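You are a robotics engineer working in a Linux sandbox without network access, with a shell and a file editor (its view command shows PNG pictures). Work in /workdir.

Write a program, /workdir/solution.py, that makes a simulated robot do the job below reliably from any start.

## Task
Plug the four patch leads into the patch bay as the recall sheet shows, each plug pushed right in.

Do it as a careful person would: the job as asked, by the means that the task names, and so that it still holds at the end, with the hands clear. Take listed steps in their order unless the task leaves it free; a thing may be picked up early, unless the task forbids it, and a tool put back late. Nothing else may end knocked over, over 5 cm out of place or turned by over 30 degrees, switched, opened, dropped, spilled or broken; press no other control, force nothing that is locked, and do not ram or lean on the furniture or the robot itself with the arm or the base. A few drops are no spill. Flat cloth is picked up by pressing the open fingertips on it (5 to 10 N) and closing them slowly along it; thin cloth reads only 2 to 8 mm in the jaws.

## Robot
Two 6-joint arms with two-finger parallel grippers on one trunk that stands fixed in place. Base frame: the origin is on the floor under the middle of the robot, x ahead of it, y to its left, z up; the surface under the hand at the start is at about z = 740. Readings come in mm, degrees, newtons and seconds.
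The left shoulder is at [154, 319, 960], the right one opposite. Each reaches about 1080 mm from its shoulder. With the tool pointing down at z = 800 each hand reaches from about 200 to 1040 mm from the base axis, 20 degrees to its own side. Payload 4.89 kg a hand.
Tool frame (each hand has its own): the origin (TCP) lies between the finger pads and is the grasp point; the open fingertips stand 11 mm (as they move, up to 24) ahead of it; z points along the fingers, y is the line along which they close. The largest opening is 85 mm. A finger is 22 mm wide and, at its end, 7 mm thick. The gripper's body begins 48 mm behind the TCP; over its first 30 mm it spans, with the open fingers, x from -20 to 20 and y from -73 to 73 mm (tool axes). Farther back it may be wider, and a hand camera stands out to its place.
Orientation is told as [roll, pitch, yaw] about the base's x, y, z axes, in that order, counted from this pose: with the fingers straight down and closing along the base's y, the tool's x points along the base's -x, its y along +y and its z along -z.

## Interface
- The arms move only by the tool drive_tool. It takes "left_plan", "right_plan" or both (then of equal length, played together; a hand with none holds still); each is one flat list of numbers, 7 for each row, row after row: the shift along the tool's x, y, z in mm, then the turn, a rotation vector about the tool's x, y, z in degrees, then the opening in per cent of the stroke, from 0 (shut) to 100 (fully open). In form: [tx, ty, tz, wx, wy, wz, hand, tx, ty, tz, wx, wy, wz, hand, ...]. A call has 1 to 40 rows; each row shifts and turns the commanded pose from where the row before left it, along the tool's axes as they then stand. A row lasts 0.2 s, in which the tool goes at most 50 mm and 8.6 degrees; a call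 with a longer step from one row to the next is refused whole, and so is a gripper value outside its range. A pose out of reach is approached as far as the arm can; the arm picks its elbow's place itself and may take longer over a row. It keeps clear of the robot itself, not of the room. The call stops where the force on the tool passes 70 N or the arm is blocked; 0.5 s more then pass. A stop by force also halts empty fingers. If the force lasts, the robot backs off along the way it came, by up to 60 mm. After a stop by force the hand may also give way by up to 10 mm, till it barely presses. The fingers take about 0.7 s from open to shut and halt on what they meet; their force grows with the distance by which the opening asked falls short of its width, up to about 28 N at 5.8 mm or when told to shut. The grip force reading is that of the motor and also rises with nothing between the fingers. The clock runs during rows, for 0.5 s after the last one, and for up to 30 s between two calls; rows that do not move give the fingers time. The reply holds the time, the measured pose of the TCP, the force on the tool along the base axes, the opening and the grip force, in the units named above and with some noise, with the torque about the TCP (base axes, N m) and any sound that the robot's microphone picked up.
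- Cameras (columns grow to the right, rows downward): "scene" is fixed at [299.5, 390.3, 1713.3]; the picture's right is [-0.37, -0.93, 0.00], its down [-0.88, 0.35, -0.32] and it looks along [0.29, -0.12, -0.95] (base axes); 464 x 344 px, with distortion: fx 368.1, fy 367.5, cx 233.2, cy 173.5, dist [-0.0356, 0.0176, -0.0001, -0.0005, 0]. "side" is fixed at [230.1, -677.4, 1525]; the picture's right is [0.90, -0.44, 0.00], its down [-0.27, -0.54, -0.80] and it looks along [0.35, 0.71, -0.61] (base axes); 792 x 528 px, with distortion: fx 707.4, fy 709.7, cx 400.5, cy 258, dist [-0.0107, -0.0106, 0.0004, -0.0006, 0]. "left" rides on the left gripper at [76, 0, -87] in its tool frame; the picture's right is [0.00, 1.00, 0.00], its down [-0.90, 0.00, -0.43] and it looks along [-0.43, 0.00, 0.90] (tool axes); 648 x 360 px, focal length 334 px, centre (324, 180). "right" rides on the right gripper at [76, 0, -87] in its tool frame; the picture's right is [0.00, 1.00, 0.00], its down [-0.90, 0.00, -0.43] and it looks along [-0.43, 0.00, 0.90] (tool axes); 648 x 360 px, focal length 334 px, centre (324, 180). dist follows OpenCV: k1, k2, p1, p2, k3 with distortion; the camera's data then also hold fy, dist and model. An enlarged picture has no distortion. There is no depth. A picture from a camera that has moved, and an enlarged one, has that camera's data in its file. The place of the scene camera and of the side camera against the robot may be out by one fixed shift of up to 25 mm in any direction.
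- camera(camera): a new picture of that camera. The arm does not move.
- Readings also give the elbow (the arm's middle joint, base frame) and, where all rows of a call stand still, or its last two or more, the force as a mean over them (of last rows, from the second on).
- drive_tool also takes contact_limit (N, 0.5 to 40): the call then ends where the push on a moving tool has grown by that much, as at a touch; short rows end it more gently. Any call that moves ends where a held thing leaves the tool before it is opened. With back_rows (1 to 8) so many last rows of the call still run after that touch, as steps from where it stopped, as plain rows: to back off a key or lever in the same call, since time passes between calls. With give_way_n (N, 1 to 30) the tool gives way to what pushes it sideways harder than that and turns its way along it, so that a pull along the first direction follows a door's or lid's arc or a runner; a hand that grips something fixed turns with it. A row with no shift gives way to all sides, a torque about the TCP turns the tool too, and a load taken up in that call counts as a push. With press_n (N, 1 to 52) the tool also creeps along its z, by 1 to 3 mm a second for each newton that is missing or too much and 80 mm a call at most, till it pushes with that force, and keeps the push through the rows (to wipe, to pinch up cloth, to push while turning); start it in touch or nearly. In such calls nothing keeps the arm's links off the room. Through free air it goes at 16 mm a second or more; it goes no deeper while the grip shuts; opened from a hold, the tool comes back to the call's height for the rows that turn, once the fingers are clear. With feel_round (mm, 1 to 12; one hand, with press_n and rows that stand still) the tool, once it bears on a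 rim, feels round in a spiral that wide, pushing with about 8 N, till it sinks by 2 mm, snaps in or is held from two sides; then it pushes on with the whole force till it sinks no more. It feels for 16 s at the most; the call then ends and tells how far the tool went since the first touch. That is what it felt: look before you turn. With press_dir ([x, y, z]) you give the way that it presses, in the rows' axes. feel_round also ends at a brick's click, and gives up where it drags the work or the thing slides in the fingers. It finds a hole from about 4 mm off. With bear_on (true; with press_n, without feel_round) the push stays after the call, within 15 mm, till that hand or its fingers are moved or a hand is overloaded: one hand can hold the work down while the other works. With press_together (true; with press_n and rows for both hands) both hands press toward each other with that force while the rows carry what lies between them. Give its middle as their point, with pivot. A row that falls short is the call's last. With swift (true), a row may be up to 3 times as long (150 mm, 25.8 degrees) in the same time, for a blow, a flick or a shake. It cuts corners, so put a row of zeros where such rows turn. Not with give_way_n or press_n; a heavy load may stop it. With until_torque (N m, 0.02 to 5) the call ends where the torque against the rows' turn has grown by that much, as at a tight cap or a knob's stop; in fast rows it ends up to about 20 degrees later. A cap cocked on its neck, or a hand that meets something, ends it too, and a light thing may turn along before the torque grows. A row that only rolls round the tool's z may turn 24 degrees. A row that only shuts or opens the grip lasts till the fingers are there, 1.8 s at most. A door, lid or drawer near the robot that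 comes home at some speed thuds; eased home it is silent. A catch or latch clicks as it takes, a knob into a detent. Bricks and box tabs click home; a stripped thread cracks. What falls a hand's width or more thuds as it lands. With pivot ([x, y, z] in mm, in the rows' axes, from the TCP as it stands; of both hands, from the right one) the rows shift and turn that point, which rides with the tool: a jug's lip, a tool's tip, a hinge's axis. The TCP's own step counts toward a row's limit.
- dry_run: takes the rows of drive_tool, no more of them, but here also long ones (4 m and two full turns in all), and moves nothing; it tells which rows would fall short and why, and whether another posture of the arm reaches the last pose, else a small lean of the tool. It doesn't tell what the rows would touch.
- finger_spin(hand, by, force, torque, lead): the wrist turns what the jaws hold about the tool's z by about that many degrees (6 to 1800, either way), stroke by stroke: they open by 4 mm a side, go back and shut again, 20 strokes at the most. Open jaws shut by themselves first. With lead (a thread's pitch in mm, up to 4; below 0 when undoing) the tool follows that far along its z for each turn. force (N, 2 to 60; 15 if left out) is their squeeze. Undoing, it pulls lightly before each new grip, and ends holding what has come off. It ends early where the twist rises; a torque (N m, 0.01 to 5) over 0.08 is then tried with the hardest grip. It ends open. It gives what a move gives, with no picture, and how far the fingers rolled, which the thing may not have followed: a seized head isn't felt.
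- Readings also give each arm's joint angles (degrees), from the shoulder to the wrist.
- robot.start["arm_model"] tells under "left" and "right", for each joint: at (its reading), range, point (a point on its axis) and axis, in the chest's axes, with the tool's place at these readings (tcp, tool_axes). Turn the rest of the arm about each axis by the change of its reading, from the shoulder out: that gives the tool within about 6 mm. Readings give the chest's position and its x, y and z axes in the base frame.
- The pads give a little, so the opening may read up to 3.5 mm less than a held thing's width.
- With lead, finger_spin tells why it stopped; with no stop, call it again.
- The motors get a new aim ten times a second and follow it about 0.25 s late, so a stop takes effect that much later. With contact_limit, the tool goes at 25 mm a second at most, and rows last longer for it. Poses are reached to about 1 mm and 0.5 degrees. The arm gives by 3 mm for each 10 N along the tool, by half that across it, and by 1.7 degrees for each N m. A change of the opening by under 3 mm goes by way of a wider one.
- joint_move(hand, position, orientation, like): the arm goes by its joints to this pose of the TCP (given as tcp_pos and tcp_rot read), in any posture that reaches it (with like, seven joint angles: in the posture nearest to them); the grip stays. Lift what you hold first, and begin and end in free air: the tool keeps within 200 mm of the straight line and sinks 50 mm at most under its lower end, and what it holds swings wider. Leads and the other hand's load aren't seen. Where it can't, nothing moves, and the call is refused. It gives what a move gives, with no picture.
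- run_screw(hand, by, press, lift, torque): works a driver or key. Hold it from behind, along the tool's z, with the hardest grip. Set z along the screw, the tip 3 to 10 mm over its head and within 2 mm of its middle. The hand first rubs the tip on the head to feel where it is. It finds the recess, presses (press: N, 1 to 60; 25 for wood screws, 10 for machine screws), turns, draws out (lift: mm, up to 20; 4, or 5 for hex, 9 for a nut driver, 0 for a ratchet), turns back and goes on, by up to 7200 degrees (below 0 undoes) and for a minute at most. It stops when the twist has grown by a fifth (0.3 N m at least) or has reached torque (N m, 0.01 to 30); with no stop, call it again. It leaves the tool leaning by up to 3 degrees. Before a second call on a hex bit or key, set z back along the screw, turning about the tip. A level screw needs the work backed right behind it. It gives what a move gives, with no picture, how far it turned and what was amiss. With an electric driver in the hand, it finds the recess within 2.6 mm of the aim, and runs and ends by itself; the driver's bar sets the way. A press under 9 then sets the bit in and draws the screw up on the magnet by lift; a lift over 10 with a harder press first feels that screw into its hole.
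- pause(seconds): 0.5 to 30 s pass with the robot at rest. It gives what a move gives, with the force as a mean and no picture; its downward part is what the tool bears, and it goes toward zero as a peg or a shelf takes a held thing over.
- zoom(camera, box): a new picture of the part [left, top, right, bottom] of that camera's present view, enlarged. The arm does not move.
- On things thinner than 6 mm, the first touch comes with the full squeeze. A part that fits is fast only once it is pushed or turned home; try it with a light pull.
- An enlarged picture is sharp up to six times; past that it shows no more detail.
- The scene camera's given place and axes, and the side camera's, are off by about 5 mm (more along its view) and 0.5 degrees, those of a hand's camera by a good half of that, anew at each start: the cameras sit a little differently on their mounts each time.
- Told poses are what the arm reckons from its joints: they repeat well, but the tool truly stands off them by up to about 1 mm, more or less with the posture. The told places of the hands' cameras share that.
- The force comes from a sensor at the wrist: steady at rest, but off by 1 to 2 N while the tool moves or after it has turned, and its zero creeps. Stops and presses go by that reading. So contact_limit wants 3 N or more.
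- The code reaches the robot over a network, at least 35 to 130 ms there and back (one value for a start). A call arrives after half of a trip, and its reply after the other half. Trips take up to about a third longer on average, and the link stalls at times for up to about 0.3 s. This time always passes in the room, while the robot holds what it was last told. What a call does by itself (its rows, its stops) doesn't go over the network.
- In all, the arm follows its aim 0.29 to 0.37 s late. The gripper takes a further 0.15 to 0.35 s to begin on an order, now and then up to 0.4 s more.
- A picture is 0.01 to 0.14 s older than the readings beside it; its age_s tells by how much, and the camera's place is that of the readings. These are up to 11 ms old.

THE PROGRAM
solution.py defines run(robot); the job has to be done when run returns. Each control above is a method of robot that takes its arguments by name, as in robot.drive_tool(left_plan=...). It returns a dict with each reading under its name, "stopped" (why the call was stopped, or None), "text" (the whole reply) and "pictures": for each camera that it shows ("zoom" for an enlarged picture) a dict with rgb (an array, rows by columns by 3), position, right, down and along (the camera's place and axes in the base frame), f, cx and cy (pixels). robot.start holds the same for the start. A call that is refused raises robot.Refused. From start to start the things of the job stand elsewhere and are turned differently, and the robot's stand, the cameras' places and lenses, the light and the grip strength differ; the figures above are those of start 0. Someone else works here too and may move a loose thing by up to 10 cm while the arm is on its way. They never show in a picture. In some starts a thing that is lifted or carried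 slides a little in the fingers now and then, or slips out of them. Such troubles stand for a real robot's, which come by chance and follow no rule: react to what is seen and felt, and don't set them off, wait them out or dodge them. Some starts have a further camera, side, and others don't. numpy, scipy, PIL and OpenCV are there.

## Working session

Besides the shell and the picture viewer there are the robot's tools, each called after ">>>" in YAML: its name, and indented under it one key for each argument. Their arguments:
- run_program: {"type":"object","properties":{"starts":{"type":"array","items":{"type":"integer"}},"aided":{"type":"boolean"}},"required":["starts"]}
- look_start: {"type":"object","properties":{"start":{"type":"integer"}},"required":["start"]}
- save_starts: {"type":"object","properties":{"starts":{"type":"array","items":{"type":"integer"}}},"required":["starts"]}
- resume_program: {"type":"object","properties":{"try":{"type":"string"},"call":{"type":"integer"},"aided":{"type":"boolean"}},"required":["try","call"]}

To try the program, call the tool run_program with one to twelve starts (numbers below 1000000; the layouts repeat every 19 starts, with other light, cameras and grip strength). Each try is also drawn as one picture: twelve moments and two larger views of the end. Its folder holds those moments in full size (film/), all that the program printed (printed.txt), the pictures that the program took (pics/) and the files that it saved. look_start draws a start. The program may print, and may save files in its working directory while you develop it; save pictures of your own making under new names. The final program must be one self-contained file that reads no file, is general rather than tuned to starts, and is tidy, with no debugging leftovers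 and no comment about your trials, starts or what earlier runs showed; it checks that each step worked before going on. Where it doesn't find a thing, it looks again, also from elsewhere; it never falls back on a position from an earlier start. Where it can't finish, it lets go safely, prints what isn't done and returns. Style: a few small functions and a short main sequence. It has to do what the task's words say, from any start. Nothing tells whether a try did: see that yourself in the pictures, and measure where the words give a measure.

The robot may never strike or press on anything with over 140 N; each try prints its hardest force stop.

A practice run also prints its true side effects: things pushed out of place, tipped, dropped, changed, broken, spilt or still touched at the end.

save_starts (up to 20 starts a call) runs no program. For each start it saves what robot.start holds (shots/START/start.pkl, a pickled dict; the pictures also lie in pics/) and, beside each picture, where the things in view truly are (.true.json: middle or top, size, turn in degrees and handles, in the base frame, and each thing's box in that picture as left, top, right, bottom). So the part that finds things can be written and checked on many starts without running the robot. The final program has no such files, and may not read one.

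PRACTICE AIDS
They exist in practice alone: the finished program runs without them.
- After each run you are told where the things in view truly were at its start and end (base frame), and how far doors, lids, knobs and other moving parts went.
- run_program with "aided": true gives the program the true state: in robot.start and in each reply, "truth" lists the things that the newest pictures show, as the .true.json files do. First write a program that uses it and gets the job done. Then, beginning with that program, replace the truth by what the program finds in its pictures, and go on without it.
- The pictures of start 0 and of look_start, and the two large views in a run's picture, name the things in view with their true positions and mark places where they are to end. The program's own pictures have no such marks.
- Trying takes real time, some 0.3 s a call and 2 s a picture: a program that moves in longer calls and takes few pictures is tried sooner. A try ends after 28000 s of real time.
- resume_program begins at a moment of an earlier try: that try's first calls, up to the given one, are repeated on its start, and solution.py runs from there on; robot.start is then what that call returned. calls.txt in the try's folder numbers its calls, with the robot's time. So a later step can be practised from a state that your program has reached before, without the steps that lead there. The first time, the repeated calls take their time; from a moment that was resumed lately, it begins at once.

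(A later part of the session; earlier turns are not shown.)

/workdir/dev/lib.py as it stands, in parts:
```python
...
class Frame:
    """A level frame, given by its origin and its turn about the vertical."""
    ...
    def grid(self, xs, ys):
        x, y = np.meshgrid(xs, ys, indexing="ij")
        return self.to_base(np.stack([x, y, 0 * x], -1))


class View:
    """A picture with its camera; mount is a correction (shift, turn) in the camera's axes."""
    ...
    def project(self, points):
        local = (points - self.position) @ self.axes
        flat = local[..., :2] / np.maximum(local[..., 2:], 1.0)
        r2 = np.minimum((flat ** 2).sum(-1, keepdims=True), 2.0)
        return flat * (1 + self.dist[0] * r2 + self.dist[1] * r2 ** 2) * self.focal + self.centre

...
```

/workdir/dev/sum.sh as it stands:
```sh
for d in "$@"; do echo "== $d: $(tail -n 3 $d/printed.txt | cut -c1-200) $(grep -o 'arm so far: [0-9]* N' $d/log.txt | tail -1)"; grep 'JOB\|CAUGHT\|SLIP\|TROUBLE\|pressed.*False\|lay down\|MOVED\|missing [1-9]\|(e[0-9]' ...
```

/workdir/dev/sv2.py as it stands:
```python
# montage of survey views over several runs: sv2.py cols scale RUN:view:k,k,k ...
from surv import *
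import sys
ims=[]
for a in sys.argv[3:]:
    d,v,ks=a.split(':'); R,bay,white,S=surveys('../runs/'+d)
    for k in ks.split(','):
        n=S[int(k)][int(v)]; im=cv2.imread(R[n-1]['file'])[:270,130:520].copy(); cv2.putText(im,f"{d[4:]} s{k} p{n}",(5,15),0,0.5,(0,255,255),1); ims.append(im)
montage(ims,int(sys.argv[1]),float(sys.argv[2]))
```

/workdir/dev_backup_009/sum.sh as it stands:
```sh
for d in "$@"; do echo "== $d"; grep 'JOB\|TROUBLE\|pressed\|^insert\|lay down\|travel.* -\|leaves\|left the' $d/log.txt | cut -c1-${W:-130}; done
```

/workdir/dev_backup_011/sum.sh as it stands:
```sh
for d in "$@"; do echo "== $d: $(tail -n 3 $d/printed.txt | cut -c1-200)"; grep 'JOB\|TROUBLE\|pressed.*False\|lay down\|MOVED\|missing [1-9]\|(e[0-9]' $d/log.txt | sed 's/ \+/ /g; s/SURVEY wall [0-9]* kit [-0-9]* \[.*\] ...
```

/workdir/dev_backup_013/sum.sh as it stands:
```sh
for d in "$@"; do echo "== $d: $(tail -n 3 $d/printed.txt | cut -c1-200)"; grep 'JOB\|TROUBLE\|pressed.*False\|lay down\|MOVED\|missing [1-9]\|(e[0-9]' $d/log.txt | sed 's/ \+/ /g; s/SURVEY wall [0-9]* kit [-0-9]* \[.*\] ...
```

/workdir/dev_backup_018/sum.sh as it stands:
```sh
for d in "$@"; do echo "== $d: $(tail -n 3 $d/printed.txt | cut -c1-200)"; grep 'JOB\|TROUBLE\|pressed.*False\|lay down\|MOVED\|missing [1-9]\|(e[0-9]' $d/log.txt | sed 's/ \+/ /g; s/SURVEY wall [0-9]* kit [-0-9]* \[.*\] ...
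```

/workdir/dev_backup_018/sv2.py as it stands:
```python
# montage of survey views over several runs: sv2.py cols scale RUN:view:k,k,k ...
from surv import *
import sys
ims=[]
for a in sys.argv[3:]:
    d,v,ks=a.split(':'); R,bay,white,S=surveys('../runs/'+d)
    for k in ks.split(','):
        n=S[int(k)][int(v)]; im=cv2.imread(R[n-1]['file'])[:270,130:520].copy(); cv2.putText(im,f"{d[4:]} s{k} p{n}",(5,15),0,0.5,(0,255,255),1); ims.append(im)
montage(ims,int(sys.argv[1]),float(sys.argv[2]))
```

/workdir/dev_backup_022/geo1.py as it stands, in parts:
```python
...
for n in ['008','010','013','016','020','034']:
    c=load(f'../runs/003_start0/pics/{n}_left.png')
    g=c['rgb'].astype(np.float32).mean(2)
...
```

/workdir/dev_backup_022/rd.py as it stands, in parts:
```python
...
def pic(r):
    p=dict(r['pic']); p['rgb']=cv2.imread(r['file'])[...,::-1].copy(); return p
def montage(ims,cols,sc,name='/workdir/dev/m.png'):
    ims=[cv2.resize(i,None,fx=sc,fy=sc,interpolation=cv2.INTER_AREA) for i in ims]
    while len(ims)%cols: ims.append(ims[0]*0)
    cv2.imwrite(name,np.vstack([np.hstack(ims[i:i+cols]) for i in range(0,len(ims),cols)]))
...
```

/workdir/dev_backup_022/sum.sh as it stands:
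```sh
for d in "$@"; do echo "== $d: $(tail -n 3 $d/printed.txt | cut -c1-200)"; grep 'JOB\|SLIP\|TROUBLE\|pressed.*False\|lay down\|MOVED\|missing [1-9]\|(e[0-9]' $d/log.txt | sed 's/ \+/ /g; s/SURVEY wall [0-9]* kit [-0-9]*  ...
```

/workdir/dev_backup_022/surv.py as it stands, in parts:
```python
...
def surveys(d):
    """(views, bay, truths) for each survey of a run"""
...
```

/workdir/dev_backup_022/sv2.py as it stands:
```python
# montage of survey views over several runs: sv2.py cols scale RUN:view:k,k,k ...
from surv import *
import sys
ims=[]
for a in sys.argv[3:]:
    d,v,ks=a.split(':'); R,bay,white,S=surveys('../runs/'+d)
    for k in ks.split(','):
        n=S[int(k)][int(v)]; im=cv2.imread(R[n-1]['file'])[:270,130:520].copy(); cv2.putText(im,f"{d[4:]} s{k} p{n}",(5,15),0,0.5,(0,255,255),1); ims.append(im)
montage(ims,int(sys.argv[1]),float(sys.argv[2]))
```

```bash
cd /workdir; W=125 sh dev/sum.sh runs/024_start35 runs/024_start26 runs/024_start24
```

```text
== runs/024_start35: Not done: no plug is home in CH 1 
JOB KEYS <blue [635.3 326.1 747. ] [ 48. -87. 0.] q0.82> (55, 0, 0, 6.3) True False 2.0
SLIP 12 az 2 pitch -11.3 tip 9.3 2.8 q0.78 | err -211.5 -16.7 -62.9 y 11.3
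JOB AMP <green [546. 253.8 747. ] [ 28. -96. 0.] q1.00> (45, 0, 0, 6.3) True False 0.8
JOB BASS <yellow [624. 537.5 747. ] [-98. -20. -0.] q0.96> (45, -30, 0, 6.3) True False 4.0
SLIP 29 az -8 pitch -0.6 tip -0.4 6.5 q0.92 
pressed [-0.9 -0.8 3. ] False
  seen r100 r99 y98 g100 missing 1
JOB push home BASS 0.1
  seen r100 r99 y97 g100 missing 1
JOB push home BASS 0.0
  seen r99 r99 y96 g99 missing 1
JOB BASS <yellow [789. 278.6 808.5] [ -0. -0. -100.] q1.00> (45, 0, 25, 8.5) False False 0.3
lay down at <yellow [563.3 165.8 747. ] [ 0. -100. 0.] q1.00>
JOB BASS <yellow [567.3 177.2 747. ] [ 93. -38. -0.] q1.00> (45, -15, 0, 6.3) True False 1.9
JOB CH 3 <yellow [655.1 321. 749.1] [-46. 88. -12.] q0.96> (35, 0, -8, 6.3) True False 4.0
JOB MIC <red [588.7 435. 747. ] [-97. 23. -0.] q0.99> (45, 0, 0, 6.3) True False 2.1
JOB COMP <red [671.7 297.2 767.4] [-69. 46. -56.] q0.99> (45, 0, -8, 11.0) True False -0.4
pressed [-1. -0.1 3.5] False
JOB push home COMP 0.0
JOB push home COMP 0.0
JOB ECHO <green [695.7 162.2 769. ] [-66. -45. -60.] q1.00> (45, 0, 25, 11.0) True False 0.1
== runs/024_start26: Not done: no plug is home in COMP 
  seen r98 r97 y93 y85(e36) b99 b99 g100 g100 missing 0
JOB KEYS <blue [749. 238.7 747. ] [-16. -99. 0.] q0.99> (45, 0, 0, 6.3) True False 3.4
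SLIP 12 az -0 pitch -6.5 tip 5.7 2.1 q0.90 | err -0.2 -1.8 -0.6 y 0.4
JOB CH 1 <blue [828.2 159.3 777.1] [-83. -30. -47.] q0.99> (45, 0, 8, 11.0) True False 0.2
pressed [-2.6 -0. 2.8] False
JOB push home CH 1 0.0
JOB push home CH 1 0.0
JOB CH 1 <blue [884.2 215. 809.5] [ -0. -0. -100.] q1.00> (45, 0, 0, 8.5) False False 0.1
lay down at <blue [790.9 175.8 768. ] [-80. 1. -60.] q1.00>
JOB CH 1 <blue [803.3 168.8 768.2] [-62. 52. -58.] q0.98> (45, 0, -8, 11.0) True False -0.4
pressed [-2.2 0.2 2.8] False
JOB push home CH 1 0.0
JOB AMP <green [698.8 71.8 747. ] [ 14. -99. 0.] q1.00> (45, 0, 0, 6.3) True False 0.8
JOB BASS <yellow [871.7 508.3 747. ] [-94. -34. -0.] q0.87> (-30, 0, -8, 4.0) False False 7.4
lay down at <yellow [701.2 164.9 747. ] [ 0. -100. 0.] q1.00>
JOB BASS <yellow [702.2 167. 747. ] [ 8. -100. 0.] q0.99> (45, 0, 0, 6.3) True False 1.0
JOB CH 3 <yellow [814.4 362.1 762.4] [-57. 69. -44.] q0.94> (45, 0, -25, 11.0) True False 0.1
JOB MIC <red [791.8 262.7 762.1] [-80. 42. -44.] q0.96> (45, 0, -8, 11.0) True False 5.1
CAUGHT [ 2.8 -1.1 -1.2] [102.4 -40.2] 26.809204799350596
TROUBLE the hand was stopped on its way
JOB MIC <red [806.6 264.5 765.3] [-75. 42. -51.] q0.99> (45, 30, 8, 11.0) True False 2.2
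JOB ECHO <green [819.1 125.5 769.1] [-68. -44. -59.] q0.98> (45, 0, 45, 11.0) True False 0.1
  seen missing 1
  seen missing 1
  seen missing 1
  seen missing 1
  seen missing 1
== runs/024_start24: Not done: no plug is home in COMP 
BAY MOVED [743.6 168.2 793.6] -3.075267500786543 -> [747. 167. 790.] -3.2798223520155765
  seen r98 r97 y90(e6) y90 b98 b98 g100 g100 missing 0
JOB KEYS <blue [591.1 209.5 747. ] [-11. -99. 0.] q0.98> (45, 0, 0, 6.3) True False 1.5
JOB CH 1 <blue [668.5 136.5 771.4] [-62. 44. -65.] q1.00> (45, 0, -25, 11.0) True False 0.5
JOB AMP <green [569.7 35.8 747. ] [ 37. -93. 0.] q1.00> (45, 0, 0, 6.3) True False 0.9
JOB BASS <yellow [714.4 456.2 747. ] [-91. -42. -0.] q0.91> (-30, 0, -8, 4.0) False False 7.2
lay down at <yellow [538.6 118.2 747. ] [ 0. -100. 0.] q1.00>
JOB BASS <yellow [545.3 124.5 747. ] [ 14. -99. 0.] q0.99> (55, 0, 0, 6.3) True False 1.1
JOB CH 3 <yellow [656.5 297.3 764.7] [-53. 69. -49.] q0.94> (45, 0, -8, 11.0) True False -0.3
JOB MIC <red [591.8 343.3 747. ] [-84. 55. -0.] q0.98> (45, 15, 0, 6.3) True False 2.3
CAUGHT [ 4.5 -3.1 -4.4] [ 90.6 -62.4] 42.34441853748632
SLIP 57 az -3 pitch -43.8 tip 32.2 15.9 q0.73 | err -0.5 -0.4 1.4 y -0.6
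lay down at <red [558.6 68.2 747. ] [ 0. -100. 0.] q1.00>
BAY MOVED [747.6 168.5 790. ] -3.2798223520155765 -> [728.1 157.9 790. ] 8.741434272202639
JOB MIC <red [565.1 63.2 755.9] [ -4. -96. -29.] q0.99> (45, 0, 8, 11.0) True False -0.4
TROUBLE the hand was stopped on its way
BAY MOVED [728.1 157.9 790. ] 8.741434272202639 -> [697.1 128. 790. ] 31.632755678220043
  seen r85 r78(e11) g100 missing 0
JOB MIC <red [599.1 151.5 751.6] [ 17. -99. -0.] q0.85> (45, 0, -25, 14.0) False True 10.5
lay down at <red [538.6 118.2 747. ] [ 0. -100. 0.] q1.00>
JOB MIC <red [525.3 252.8 749.5] [-73. 62. 27.] q0.95> (-30, 0, 0, 8.5) False False 11.5
lay down at <red [538.6 118.2 747. ] [ 0. -100. 0.] q1.00>
JOB MIC <red [542.2 116.4 747. ] [ 51. -86. -0.] q0.97> (45, 0, 0, 6.3) True False 1.0
JOB ECHO <green [659. 46.3 768.5] [-22. -78. -59.] q0.98> (45, 0, 45, 11.0) True False 0.9
BAY MOVED [699.4 128.9 790. ] 31.632755678220043 -> [696.1 126.6 790. ] 32.56940238892544
JOB COMP <red [620.8 123.4 751.6] [ 43. -88. -20.] q0.72> (45, 0, -8, 14.0) False True 16.5
TROUBLE the plug didn't come up with the fingers
JOB COMP <red [624.5 122.5 747. ] [ 37. -93. -0.] q0.79> (45, 0, -8, 14.0) False True 17.3
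TROUBLE something lies in the way to the plug
JOB COMP <red [623.3 122.9 749.1] [ 42. -90. -13.] q0.87> (45, 0, 8, 14.0) False True 16.7
TROUBLE the plug didn't come up with the fingers
JOB COMP <red [620.6 123.6 751.8] [ 42. -88. -20.] q0.71> (45, 0, -45, 14.0) False True 16.9
TROUBLE the plug didn't come up with the fingers
JOB COMP <red [624.5 122.9 747. ] [ 39. -92. -0.] q0.80> (45, 0, -70, 14.0) False True 17.0
TROUBLE the plug didn't come up with the fingers
JOB COMP <red [622.9 121.7 748.9] [ 34. -94. 4.] q0.85> (155, 0, -25, 14.0) False True 17.6
TROUBLE the plug didn't come up with the fingers
JOB COMP <red [620.5 122.3 751.4] [ 41. -89. -19.] q0.75> (155, 0, -45, 14.0) False True 17.5
TROUBLE the plug didn't come up with the fingers
JOB COMP <red [624. 121.7 748.4] [ 37. -92. -11.] q0.83> (45, 0, -8, 14.0) False True 18.8
TROUBLE the plug didn't come up with the fingers
JOB COMP <red [622.9 121.5 747. ] [ 37. -93. -0.] q0.85> (45, 0, -70, 14.0) False True 19.2
TROUBLE the plug didn't come up with the fingers
JOB COMP <red [620.6 122.3 751.5] [ 41. -89. -20.] q0.75> (55, 0, -45, 14.0) False True 17.7
lay down at <red [599.2 64.7 768. ] [-67. -43. -60.] q1.00>
JOB COMP <red [613. 72.4 747. ] [-54. -84. -0.] q0.85> (45, 0, -8, 14.0) False True 21.1
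TROUBLE the plug didn't come up with the fingers
  seen r95(e6) missing 0
JOB COMP <red [614.6 74.4 749.9] [-54. -84. -5.] q0.95> (45, 0, -8, 14.0) False True 19.7
TROUBLE the plug didn't come up with the fingers
JOB COMP <red [613.7 86.9 747. ] [-28. -96. -0.] q0.91> (45, 0, -45, 14.0) False True 20.1
lay down at <red [599.2 64.7 768. ] [-67. -43. -60.] q1.00>
JOB COMP <red [607.5 73.2 752.4] [-88. -43. -22.] q0.87> (35, 0, 8, 6.3) True False 22.1
TROUBLE the plug didn't come up with the fingers
JOB COMP <red [604.2 75. 750.6] [-96. -22. -17.] q0.82> (45, 0, 45, 14.0) False True 23.1
TROUBLE row 1 steps farther than a row can; nothing moved
  seen r92(e7) missing 0
JOB COMP <red [607.3 75.6 751.7] [-95. -25. -20.] q0.92> (35, 0, -8, 6.3) True False 21.6
TROUBLE no entry
lay down at <red [604.7 68.1 768. ] [-67. -43. -60.] q1.00>
  seen r92(e7) missing 0
```

```bash
cd /workdir; cat > dev/lg.sh <<'E'
# lg.sh RUN from_time to_time : compact log between robot times
awk -v a=$2 -v b=$3 '$1=="."{t=$2} t>=a && t<=b' /workdir/runs/$1/log.txt | grep -v 'picture\|^travel [0-9] [0-9.]*$\|^bay\|loose \[\|^watch\|l \[[ 0-9.-]* 1[01][0-9][0-9]\..*\[\] *$' | sed 's/ \+/ /g; s/stopped in row \([0-9]*\) (left hand): the force on the tool changed.*/STOP \1/; s/stopped in row \([0-9]*\) (left hand)://; s/\[.contact_limit.\]/c/; s/\[.press_n., .press_dir.\]/press/; s/\[.press_n., .press_dir., .feel_round.\]/feel/' | cut -c1-${W:-170}
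E
for d in 024_start35 024_start26; do echo $d; grep "press_n\|^pressed\|^pushed\|^standing\|JOB" runs/$d/log.txt | sed 's/ \+/ /g; s/stopped in row \([0-9]*\) (left hand)://; s/\[.press_n., .press_dir.\]/press/; s/\[.press_n., .press_dir., .feel_round.\]/feel/; s/it sank and bears again//; s/<.*>//' | awk '/^standing/{printf "%s/%s ", $3,$4; next} {print}' | cut -c1-250 | head -48; done
```

```text
024_start35
JOB KEYS  (55, 0, 0, 6.3) True False 2.0
 . 120.3 l [770.3 240.9 819.7] [ -0.2 -49.8 1.9] F [0.5 0.4 1.3] w 14.0 43.3 feel  , or is held from two sides; the commanded pose is now the measured one ['the left tool went since the first touch: [-1.0, -0.1, -13.3]', 'heard: snap']
pressed [-0.9 -0. -0.4] True
-0.5/0.99 JOB AMP  (45, 0, 0, 6.3) True False 0.8
 . 213.5 l [773.5 166.5 820.9] [ -0.2 -50. 2.6] F [1.1 0.7 1.9] w 14.0 43.8 feel  , or is held from two sides; the commanded pose is now the measured one ['the left tool went since the first touch: [-0.3, -0.5, -13.7]', 'heard: snap']
pressed [ 0. -0.5 -0.2] True
-0.5/0.93 JOB BASS  (45, -30, 0, 6.3) True False 4.0
 . 309.5 l [768.5 277.1 829.1] [ 0.4 -50.1 1.8] F [0.7 0.2 0.7] w 13.6 44.3 feel  , or is held from two sides; the commanded pose is now the measured one ['the left tool went since the first touch: [-0.9, -0.8, -14.5]']
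 . 311.3 l [768.6 277.1 829.1] [ 0.5 -50. 1.8] F [0.4 0.5 0.1] w 13.6 43.6 press 
 . 315.3 l [768.3 277.1 828.9] [ 0.5 -50.9 1.8] F [-1.9 0.7 17.4] w 13.6 43.1 press 
pressed [-0.9 -0.8 3. ] False
3.5/0.92 JOB push home BASS 0.1
4.0/0.93  . 360.5 l [781.5 278.1 850.8] [ -0.1 -40.9 2. ] F [-2.2 -0.2 23.8] w 8.4 43.4 press 
pushed [-0.3 -0.2 3.2] 8.4 False
JOB push home BASS 0.0
3.5/0.94  . 401.7 l [781.4 278.4 851.1] [ -0.3 -41. 2.1] F [-2. -1.2 23.7] w 8.4 43.2 press 
pushed [-0.4 0.1 3.5] 8.4 False
JOB BASS  (45, 0, 25, 8.5) False False 0.3
JOB BASS  (45, -15, 0, 6.3) True False 1.9
 . 592.1 l [776.8 287.7 823.6] [ 0.2 -40.2 -38. ] F [ 0.9 -0.9 1.9] w 13.6 44.4 feel  , or is held from two sides; the commanded pose is now the measured one ['the left tool went since the first touch: [-0.3, 0.3, -12.9]', 'heard: snap']
pressed [-0.9 0.2 0.1] True
1.0/0.95 JOB CH 3  (35, 0, -8, 6.3) True False 4.0
 . 665.8 l [727.8 165. 817.5] [ -0.2 -61.1 2.8] F [ 1.3 -0.6 2. ] w 14.0 43.6 feel  , or is held from two sides; the commanded pose is now the measured one ['the left tool went since the first touch: [-0.2, 0.0, -14.4]', 'heard: snap']
pressed [-0.6 -0.4 -1.2] True
0.5/1.0 JOB MIC  (45, 0, 0, 6.3) True False 2.1
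 . 756.7 l [767.6 314.2 820.6] [ 0. -48. 2.5] F [0.9 0.4 2.1] w 14.0 44.0 feel  , or is held from two sides; the commanded pose is now the measured one ['the left tool went since the first touch: [-0.9, -0.1, -13.1]', 'heard: snap']
pressed [-0.7 -0.7 -0. ] True
0.0/0.99 JOB COMP  (45, 0, -8, 11.0) True False -0.4
 . 819.6 l [731.3 276.6 825. ] [ -0.4 -44.7 2.2] F [-0.7 0.2 1.2] w 14.0 44.3 feel  , or is held from two sides; the commanded pose is now the measured one ['the left tool went since the first touch: [-0.8, 0.0, -13.3]']
 . 821.4 l [731.3 276.6 825. ] [ -0.4 -44.8 2.2] F [ 0.3 -0.2 2.9] w 14.0 43.7 press 
 . 825.7 l [731. 276.5 824. ] [ -0.5 -45.4 2.4] F [-4.7 0.4 19.5] w 14.0 43.8 press 
pressed [-1. -0.1 3.5] False
4.0/1.0 JOB push home COMP 0.0
4.0/1.0  . 866.3 l [737.8 277.3 850.6] [ -0.1 -41. 2.2] F [-2.8 0.8 23.9] w 8.0 43.9 press 
pushed [-0. 0.5 3. ] 8.0 False
JOB push home COMP 0.0
4.5/1.0  . 903.6 l [737.6 276.3 847. ] [ 0.1 -40.9 1.8] F [-2.4 0.8 23.8] w 8.0 43.5 press ['heard: snap']
pushed [-0.2 -0.5 -0.6] 8.0 True
JOB ECHO  (45, 0, 25, 11.0) True False 0.1
 . 973.4 l [727.8 316.2 821.1] [ -0.4 -48.7 -8. ] F [0.6 0.5 2.7] w 13.6 43.7 feel  , or is held from two sides; the commanded pose is now the measured one ['the left tool went since the first touch: [-1.1, 0.3, -18.5]', 'heard: snap']
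pressed [-1. 0.1 0.2] True
0.0/1.0 
024_start26
JOB KEYS  (45, 0, 0, 6.3) True False 3.4
 . 112.6 l [906.6 214.7 817.2] [ 1. -58.3 -1. ] F [-1.6 0.6 1.4] w 14.0 39.9 feel  , or is held from two sides; the commanded pose is now the measured one ['the left tool went since the first touch: [-3.0, 0.1, -31.7]', 'heard: snap']
pressed [-2.4 -0.1 -2.9] True
-0.5/0.84 JOB CH 1  (45, 0, 8, 11.0) True False 0.2
 . 183.6 l [868.8 215. 826.4] [ 0.8 -46.2 -0.7] F [ 0.3 -0.1 0.5] w 14.0 39.3 feel  , or is held from two sides; the commanded pose is now the measured one ['the left tool went since the first touch: [-2.2, 0.0, -24.4]']
 . 185.3 l [868.8 215. 826.4] [ 0.8 -46.2 -0.7] F [ 1.2 -0.2 1.4] w 14.0 40.0 press 
 . 189.2 l [868.5 215.1 825.1] [ 0.6 -47. -0.5] F [-1.4 1. 17.2] w 14.0 39.3 press 
pressed [-2.6 -0. 2.8] False
5.0/0.9 JOB push home CH 1 0.0
8.0/0.65  . 235.4 l [877.4 215.3 854.5] [ 0. -41.5 -0.3] F [-0.2 2. 23.7] w 7.3 39.8 press 
pushed [0.5 0.2 5.9] 7.3 False
JOB push home CH 1 0.0
9.0/0.61  . 278.9 l [876.9 215.1 854.9] [ -0.1 -41.4 -0.2] F [-1.4 0.8 22.3] w 6.8 39.4 press 
pushed [-0. 0. 6.3] 6.8 False
JOB CH 1  (45, 0, 0, 8.5) False False 0.1
JOB CH 1  (45, 0, -8, 11.0) True False -0.4
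 . 407.0 l [870. 217.7 826.1] [ 0.5 -45.9 -10.6] F [-0.4 -0.9 0.2] w 13.5 40.2 feel  , or is held from two sides; the commanded pose is now the measured one ['the left tool went since the first touch: [-2.2, 0.2, -24.3]']
 . 408.6 l [869.9 217.7 826.1] [ 0.5 -46. -10.7] F [-0.3 -0.9 2.3] w 13.5 39.5 press 
 . 412.7 l [869.5 217.5 825.2] [ 0.6 -46.7 -10.7] F [-3.3 0.3 16.5] w 13.5 39.9 press 
pressed [-2.2 0.2 2.8] False
4.5/0.73 JOB push home CH 1 0.0
4.5/0.93  . 460.8 l [875.8 214.6 850.9] [ -0.2 -41.2 -0.3] F [-2.5 -1.9 23.8] w 8.1 39.2 press 
pushed [-1.1 -0.5 2.3] 8.1 True
JOB AMP  (45, 0, 0, 6.3) True False 0.8
 . 552.6 l [908.2 140.5 820.3] [ 0.1 -49.3 -0.2] F [ 0.5 -0.1 1. ] w 14.0 39.8 feel  , or is held from two sides; the commanded pose is now the measured one ['the left tool went since the first touch: [-1.5, -0.5, -13.7]', 'heard: snap']
pressed [-2.4 -0.3 -1.4] True
0.0/0.96 JOB BASS  (-30, 0, -8, 4.0) False False 7.4
JOB BASS  (45, 0, 0, 6.3) True False 1.0
 . 737.6 l [912.9 261.6 822.1] [ -0.7 -47.5 -30.1] F [ 0.8 -0.9 0.9] w 14.0 40.3 feel  , or is held from two sides; the commanded pose is now the measured one ['the left tool went since the first touch: [-1.4, 1.2, -18.2]', 'heard: snap']
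pressed [-1.4 1.6 -1.5] True
0.5/0.98 JOB CH 3  (45, 0, -25, 11.0) True False 0.1
 . 809.3 l [868.9 141.1 821.5] [ 0.2 -47.4 -0.1] F [-0.1 0.6 0.6] w 13.5 40.2 feel  , or is held from two sides; the commanded pose is now the measured one ['the left tool went since the first touch: [-1.7, 0.1, -18.4]', 'heard: snap']
pressed [-2.1 -0. -0.5] True
0.5/1.0 JOB MIC  (45, 0, -8, 11.0) True False 5.1
JOB MIC  (45, 30, 8, 11.0) True False 2.2
 . 969.5 l [914.1 291.7 820.1] [ -0.1 -41.8 -10.1] F [-0.5 0.8 2.6] w 13.5 39.7 feel  , or is held from two sides; the commanded pose is now the measured one ['the left tool went since the first touch: [-2.1, 0.3, -28.4]', 'heard: snap']
pressed [-2.3 0.7 -0.9] True
0.0/0.97 JOB ECHO  (45, 0, 45, 11.0) True False 0.1
 . 1036.8 l [871.9 288.8 821.9] [ 0.7 -46. -0.3] F [0.6 0.1 1.5] w 14.0 39.9 feel  , or is held from two sides; the commanded pose is now the measured one ['the left tool went since the first touch: [-1.4, -0.3, -12.5]', 'heard: snap']
pressed [-2. -0.3 -0.5] True
0.0/1.0 
```

```bash
cd /workdir/dev; cat > t29.py <<'E'
# t29.py scale RUN:n,n,... : crops around the bay from given pictures
from surv import *
import sys
ims=[]; half=int(sys.argv[1])
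for a in sys.argv[3:]:
    d,ns=a.split(':'); R,bay,white,S=surveys('../runs/'+d)
    for n in ns.split(','):
        r=R[int(n)-1]; im=cv2.imread(r['file']); V=View(pic(r)); p=bay.origin+[-20,20,0]; c=V.project(p).astype(int)+400
        h=int(half*V.focal[0]/np.linalg.norm(p-V.position))
        im=cv2.copyMakeBorder(im,400,400,400,400,0)[max(c[1]-h,0):c[1]+h,max(c[0]-h,0):c[0]+h]
        im=cv2.resize(im,(430,430),interpolation=cv2.INTER_CUBIC); cv2.putText(im,f"{d[4:]} p{n}",(5,15),0,0.5,(0,255,255),1); ims.append(im)
montage(ims,int(sys.argv[2]),1.0)
E
cd ..; for d in 024_start35 024_start26; do grep -A6 'pressed.*False\|^pushed' runs/$d/log.txt | grep -m8 picture | tr '\n' ' '; grep -B1 '^standing' runs/$d/log.txt | grep picture | tr -d '\n'; echo; done
```

```text
   picture 32    picture 38    picture 43    picture 79    picture 85    picture 15   picture 23   picture 32   picture 37   picture 42   picture 55   picture 63   picture 71   picture 79   picture 84   picture 89   picture 97
   picture 23    picture 29    picture 34    picture 46    picture 52    picture 15   picture 23   picture 28   picture 33   picture 46   picture 51   picture 59   picture 72   picture 80   picture 93   picture 101
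```

```bash
cd /workdir/dev; python3 t29.py 95 3 024_start35:32,37,79,84 024_start26:23,28,33,46,51
```

```text
(no output)
```

View /workdir/dev/m.png

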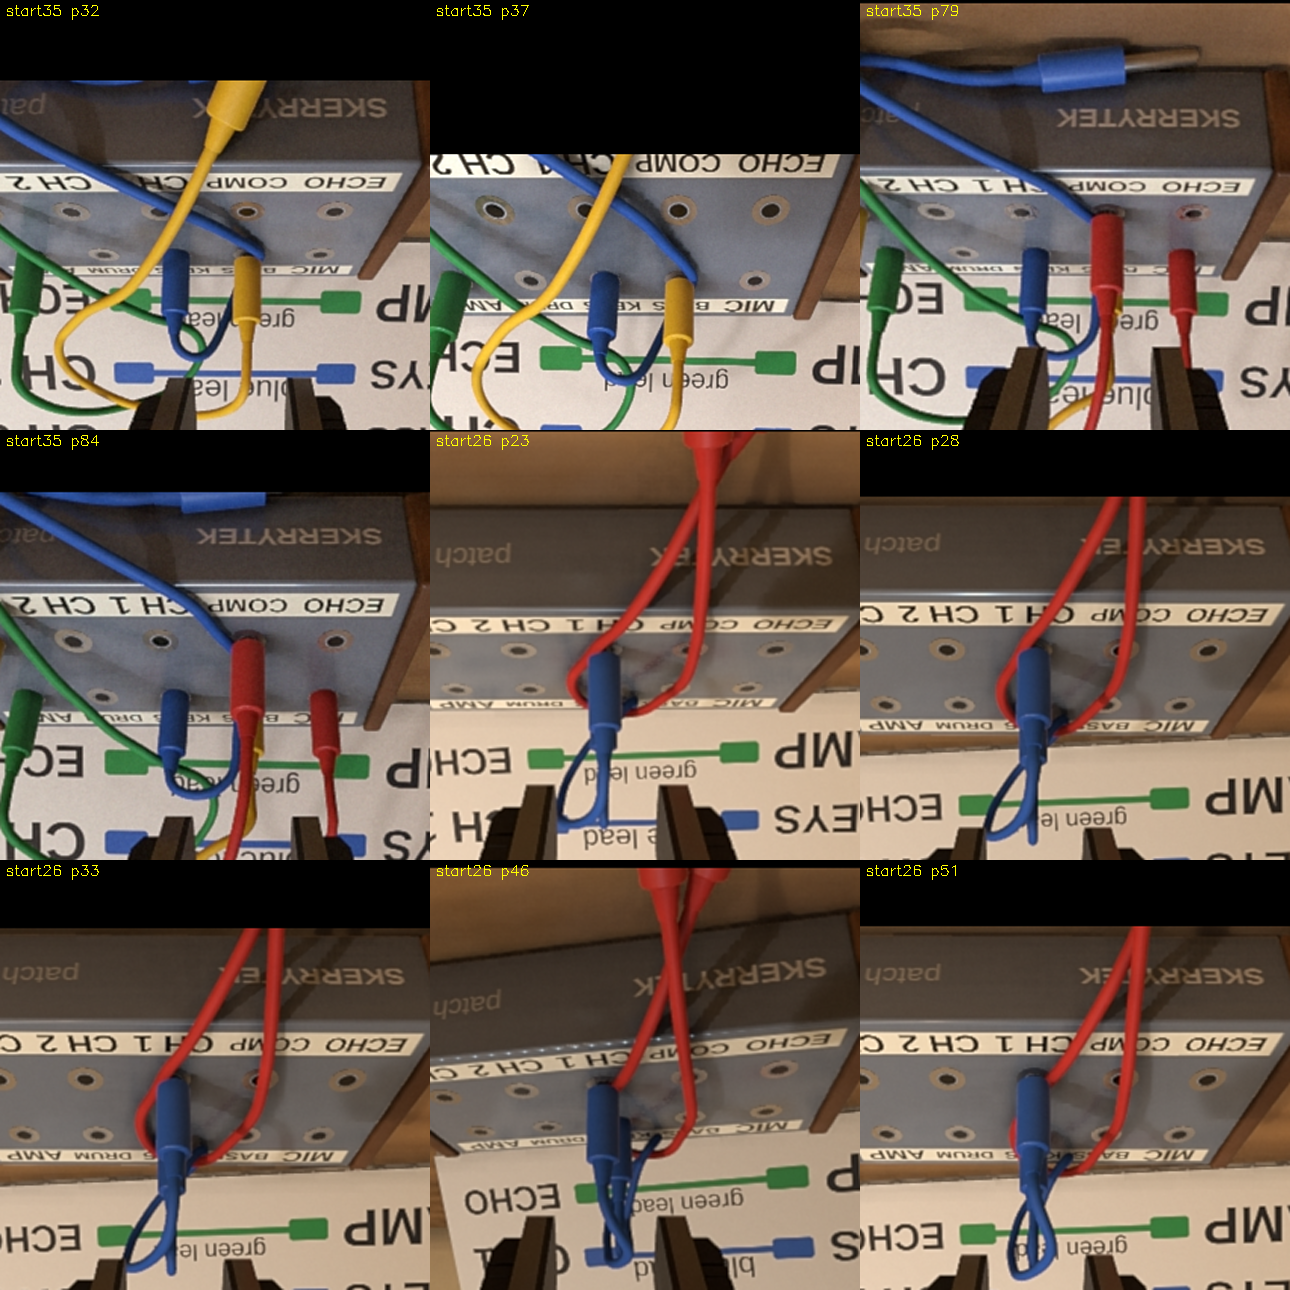

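```bash
cd /workdir; grep -n 'JOB MIC' -A1 runs/024_start24/log.txt | grep ' \. ' | cut -c1-30 | head -4; W=120 sh dev/lg.sh 024_start24 590 810 | head -70
```

```text
 . 590.8 l [694.6 277.3 883.8] [ 0. 44.9 -17.7] F [-0.3 -0.2 -0.1] w 14.0 37.8 c STOP 2
 . 592.1 l [693.8 277.6 889.1] [ 0. 44.9 -17.7] F [ 0.2 0.2 -2.1] w 14.0 37.7 c STOP 2
 . 593.4 l [694.3 277.6 892.8] [ 0. 44.9 -17.7] F [ 0.1 0.2 -3.2] w 14.0 37.8 c STOP 1
 . 595.5 l [694.9 277.5 920.9] [ 0. 44.9 -17.7] F [ 0.2 0.6 -7.2] w 14.0 37.8 c STOP 3
 . 600.9 l [ 695.2 277.9 1029.5] [ -0.1 45. -17.7] F [-0.1 0. -9.7] w 14.0 38.1 c 
insert MIC back [-1. 0.1 -0. ] 0.36953155844074176
 . 603.9 l [ 648.9 269.1 1029.3] [ 0. 15. -12.9] F [ 0.9 0.3 -7.1] w 14.0 37.8 c 
 . 606.5 l [ 602.1 261.1 1030.1] [ 0. -15. -8.3] F [ 1.1 0.6 -6.6] w 14.0 37.4 c 
 . 610.3 l [ 554.5 253.6 1013.1] [ -0.3 -45.7 -3. ] F [ 0.4 -0.1 -0.2] w 14.0 37.5 c STOP 7
 . 619.1 l [555.4 253.6 860.2] [ 0.1 -44.3 -3.2] F [-0.6 0.5 0.5] w 14.0 37.3 c 
SLIP 57 az -3 pitch -43.8 tip 32.2 15.9 q0.73 | err -0.5 -0.4 1.4 y -0.6
insert MIC back None inf
lay down at <red [558.6 68.2 747. ] [ 0. -100. 0.] q1.00>
 . 628.4 l [ 555.4 257.5 1029.9] [ 0.2 -31.3 23.9] F [ 0.3 1.2 -1.8] w 14.0 38.0 c 
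 . 630.2 l [ 557.1 262.2 1030.1] [ 0.1 -18.4 51.3] F [ 0. 1.5 -0.3] w 14.0 38.0 c 
 . 632.0 l [ 557.6 267.1 1030. ] [-0.1 -5.4 78.9] F [-0.2 0.6 -0.3] w 14.0 38.0 c 
 . 633.7 l [ 558.2 268.8 1029.1] [ 0. -0.3 89.6] F [ 0.7 0.3 -0.6] w 14.0 37.6 c 
 . 647.0 l [559. 69.5 795. ] [ 0.1 0.9 90. ] F [-0.4 0.6 0.5] w 14.0 37.7 c 
 . 649.2 l [558.1 69.2 771.3] [ 0.1 0.9 90. ] F [-0.7 -1. 1.6] w 14.0 37.8 c STOP 7
 . 650.8 l [558.1 69.2 771.3] [ 0.1 0.9 90. ] F [ 0.2 -0.4 -0.4] w 24.8 0.0 [] 
 . 654.5 l [558.3 70.2 840.8] [ 0.1 0.9 90. ] F [ 0. 0. -0.6] w 24.8 0.1 c 
 . 659.1 l [558. 70. 925.3] [ 0.1 0.9 90. ] F [ 0. -0.4 0.2] w 24.8 0.0 c 
BAY MOVED [747.6 168.5 790. ] -3.2798223520155765 -> [728.1 157.9 790. ] 8.741434272202639
SURVEY wall 579 kit -22 ['AMP', 'BASS', 'CH 1', 'CH 3', 'KEYS'] [] r99 r97 g99 missing 0
 option <red [565.1 63.2 755.9] [ -4. -96. -29.] q0.99> MIC (45, 0, 8, 11.0) True False -0.23
 option <red [649. 214.6 752.1] [-32. -90. 30.] q0.97> MIC (45, 0, -8, 14.0) False True 11.41
JOB MIC <red [565.1 63.2 755.9] [ -4. -96. -29.] q0.99> (45, 0, 8, 11.0) True False -0.4
 . 681.5 l [552.2 54.2 967.3] [-8.7 28.1 80.9] F [ 0.1 -0.7 -0.7] w 24.8 0.0 [] 
 . 687.7 l [552.4 54.1 840.1] [-8.8 27.6 80.9] F [ 0. 0.2 -0.2] w 24.8 0.0 c 
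close look <red [565.1 63.2 755.9] [ -4. -96. -29.] q0.99> -> <red [563.8 64.3 757.3] [ -3. -95. -31.] q0.94> 0.9601746 
 . 691.6 l [560.5 72.6 782.2] [-8.3 26.5 81.9] F [-0.6 -0.3 0.5] w 24.8 0.1 c 
 . 693.0 l [562.5 74.9 775.2] [-8.3 26.5 81.9] F [ 0.4 -0.2 0. ] w 24.8 0.0 c 
 . 694.7 l [562.5 74.9 775.2] [-8.3 26.5 81.9] F [ 0.5 -0.4 0. ] w 14.0 37.4 [] 
 . 697.0 l [559.9 69.5 809.4] [-8.3 26.5 81.9] F [ 0. 0. -1.] w 14.0 37.9 c 
 . 699.4 l [557.4 64. 843.7] [-8.3 26.5 81.9] F [ 0.1 0.3 -0.3] w 14.0 38.0 c 
 . 705.4 l [557.9 64.6 966.5] [-8.3 26.6 81.9] F [ 0.7 1.7 -1.9] w 14.0 38.1 c STOP 10
 . 706.7 l [557.1 64.5 972.6] [-8.3 26.6 81.9] F [ 0.6 1.3 -1.4] w 14.0 37.7 c STOP 2
 . 708.0 l [557.3 64.5 978.3] [-8.3 26.6 81.9] F [ 0.4 1.9 -2.7] w 14.0 37.4 c STOP 2
 . 710.5 l [ 557.9 64.5 1012.9] [-8.3 26.6 81.9] F [ 0. 0.4 -1.8] w 14.0 37.9 c STOP 4
 . 712.2 l [ 557.2 64.7 1027.2] [-8.1 26.7 82. ] F [ 0.8 3.1 -7.2] w 13.6 37.4 c 
insert MIC back [-1. -0.2 -0. ] 0.9649128904266671
 . 714.7 l [ 548.6 102.7 1032.4] [-6. 6.9 61.9] F [ 0.4 0.1 -4. ] w 13.6 38.0 c 
 . 717.0 l [ 540.8 140.2 1032. ] [ -3.7 -13.4 41.5] F [ 0.6 -0.3 -6.3] w 13.6 38.1 c 
 . 719.3 l [ 531.9 178.3 1031.7] [ -1.3 -32.8 21.1] F [ 2.2 -0.7 -11.2] w 13.6 37.5 c 
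TROUBLE the hand was stopped on its way
 . 720.7 l [ 531.7 178.1 1025.8] [ -1.2 -33.1 21.2] F [ 0.7 0.9 -5.9] w 13.6 37.9 c STOP 2
 . 725.6 l [ 500.9 168. 1076. ] [ -1.6 -33.5 21.4] F [ 0. 0.4 -0.3] w 24.4 0.0 c 
BAY MOVED [728.1 157.9 790. ] 8.741434272202639 -> [697.1 128. 790. ] 31.632755678220043
pair [<red [599.2 151.8 750.8] [ 15. -99. 7.] q0.00>, <red [598.7 153.8 752. ] [-20. 88. 44.] q0.00>]
SURVEY wall 579 kit -22 ['AMP', 'BASS', 'CH 1', 'CH 3', 'KEYS'] [] r85 r78(e11) g100 missing 0
 option <red [599.1 151.5 751.6] [ 17. -99. -0.] q0.85> MIC (45, 0, -25, 14.0) False True 12.89
 option <red [638. 97.5 753.7] [-42. 89. 18.] q0.78> MIC (22, 0, -8, 14.0) False True 15.66
JOB MIC <red [599.1 151.5 751.6] [ 17. -99. -0.] q0.85> (45, 0, -25, 14.0) False True 10.5
 . 751.7 l [563.1 238.1 965.6] [ 21.5 9.6 -128.9] F [ 1.3 -5.1 -5. ] w 30.8 0.1 [] 
 . 758.1 l [563.9 238.6 833.2] [ 21.2 9.4 -129.3] F [-0.2 -0.1 0.2] w 30.8 0.0 c 
 . 761.6 l [552.6 200.6 785. ] [ 21.2 9.4 -129.3] F [ 0.1 0.3 -0.2] w 30.8 0.1 c 
 . 763.0 l [551.2 196.2 779.2] [ 21.2 9.4 -129.3] F [-0.1 0.2 0. ] w 30.8 0.1 c 
 . 764.7 l [551.5 196.1 779. ] [ 21. 9.9 -129.3] F [ 1.4 -0.3 0.1] w 4.0 37.7 [] 
 . 767.1 l [553.9 207.3 812.3] [ 21.1 9.9 -129.3] F [ 0. -0.1 -0.7] w 4.0 37.9 c 
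 . 769.4 l [557.3 219.4 845.3] [ 21.1 9.9 -129.3] F [ 0. -0.1 0.1] w 4.0 37.4 c 
 . 777.8 l [ 556.7 219.7 1030.1] [ 21.1 9.9 -129.3] F [ 0.4 0.3 -0.3] w 4.0 37.6 c 
lay down at <red [538.6 118.2 747. ] [ 0. -100. 0.] q1.00>
 . 785.2 l [ 511.3 370.3 1046.2] [ 0.3 -0.3 -139.4] F [ 0. -0.9 -1.2] w 4.0 37.4 c 
 . 798.5 l [511.1 170.6 811.3] [ 7.6 -6.3 -139.5] F [-0.3 0.2 0.4] w 4.0 38.0 c 
 . 800.3 l [511.9 170.1 795.1] [ 7.6 -6.4 -139.5] F [ 0. -1. 1.6] w 4.0 38.3 c STOP 6
 . 802.0 l [511.8 170. 794.9] [ 7.6 -6.4 -139.5] F [-0.2 0. -0.2] w 24.8 0.0 [] 
 . 805.8 l [511.9 182.2 863.2] [ 7.6 -6.4 -139.5] F [ 0.1 -0.3 -0.4] w 24.8 0.0 c 
 . 809.9 l [511.4 182.5 937.3] [ 7.6 -6.4 -139.5] F [-0.2 0.1 0. ] w 24.8 0.1 c 
```

```bash
cd /workdir/dev; python3 sv2.py 4 0.85 024_start24:1:6,7,8,9,10,11,12,13,22,23,25,27
```

```text
(no output)
```

View /workdir/dev/m.png

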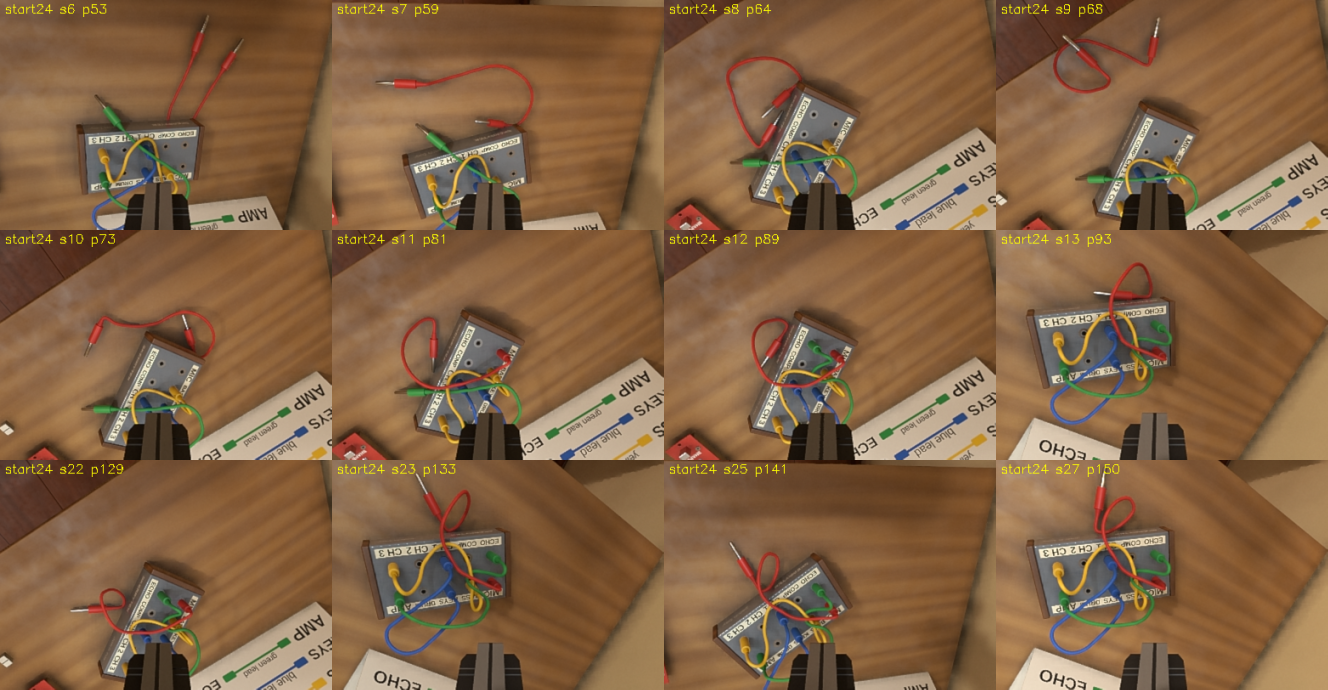

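```bash
cd /workdir; ls runs/024_start24 runs/024_start24/film; cd dev; python3 - <<'E'
from surv import *
R,bay,white,S=surveys('../runs/024_start24')
ims=[]
def crop(r,p,half):
    im=cv2.imread(r['file']); V=View(pic(r)); c=V.project(np.array(p,float)).astype(int)+400
    h=int(half*V.focal[0]/np.linalg.norm(p-V.position))
    im=cv2.copyMakeBorder(im,400,400,400,400,0)[max(c[1]-h,0):c[1]+h,max(c[0]-h,0):c[0]+h]
    return cv2.resize(im,(430,430),interpolation=cv2.INTER_CUBIC)
for n in (3,4): ims.append(crop(R[n-1],[700,260,750],90))
ims.append(crop(R[S[6][0]-1],[700,260,750],90))
for v in (0,3): ims.append(crop(R[S[7][v]-1],[660,240,750],90))
ims.append(crop(R[S[8][0]-1],[610,180,750],90))
montage(ims,3,1.0)
E
```

```text
runs/024_start24:
calls.txt
data.pkl
film
film.png
log.txt
pics
printed.txt
solution.py

runs/024_start24/film:
00_0s.png
01_58s.png
02_108s.png
03_190s.png
04_282s.png
05_455s.png
06_634s.png
07_943s.png
08_1112s.png
09_1384s.png
10_1618s.png
11_1917s.png
```

View /workdir/dev/m.png

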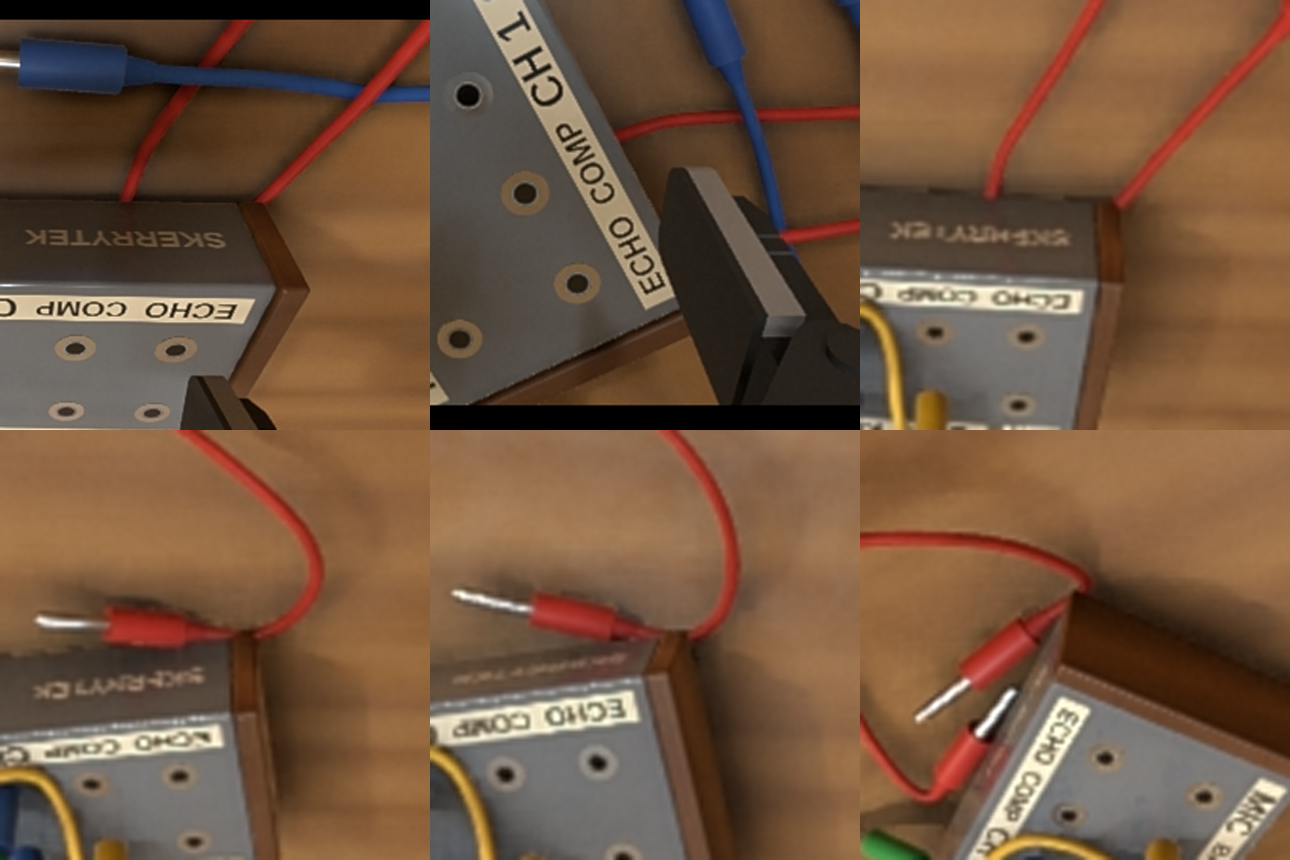

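```bash
cd /workdir/dev; python3 - <<'E'
from surv import *
ims=[]
for d in ('022_start6','024_start26','024_start35','024_start37'):
    R,bay,white,S=surveys('../runs/'+d)
    r=R[S[0][3]-1]; V=View(pic(r),r['mount']); im=cv2.imread(r['file'])
    g=Frame([*bay.origin[:2],743],0).grid(np.arange(20,-290,-0.62),np.arange(260,-150,-0.62))
    ims.append(cv2.remap(im,V.project(g).astype(np.float32),None,cv2.INTER_CUBIC))
montage(ims,2,1.0)
E
cd ..; for d in runs/02[0-4]_*; do awk -v d=${d:5} '/^JOB/{if(c)s=s" "r; c=($0~/False True/); r="ok"} /^TROUBLE/{if(c&&r=="ok")r="FAIL"} END{if(c)s=s" "r; if(s)print d,s}' $d/log.txt; done
```

```text
020_start2  ok
020_start9  ok
022_start14  ok ok FAIL FAIL
022_start5  ok
022_start6  ok
022_start7  ok
023_start11  FAIL
023_start14  ok
023_start5  FAIL
024_start24  ok FAIL FAIL FAIL FAIL FAIL FAIL FAIL FAIL FAIL ok FAIL FAIL ok FAIL
024_start33  FAIL
024_start37  ok
```

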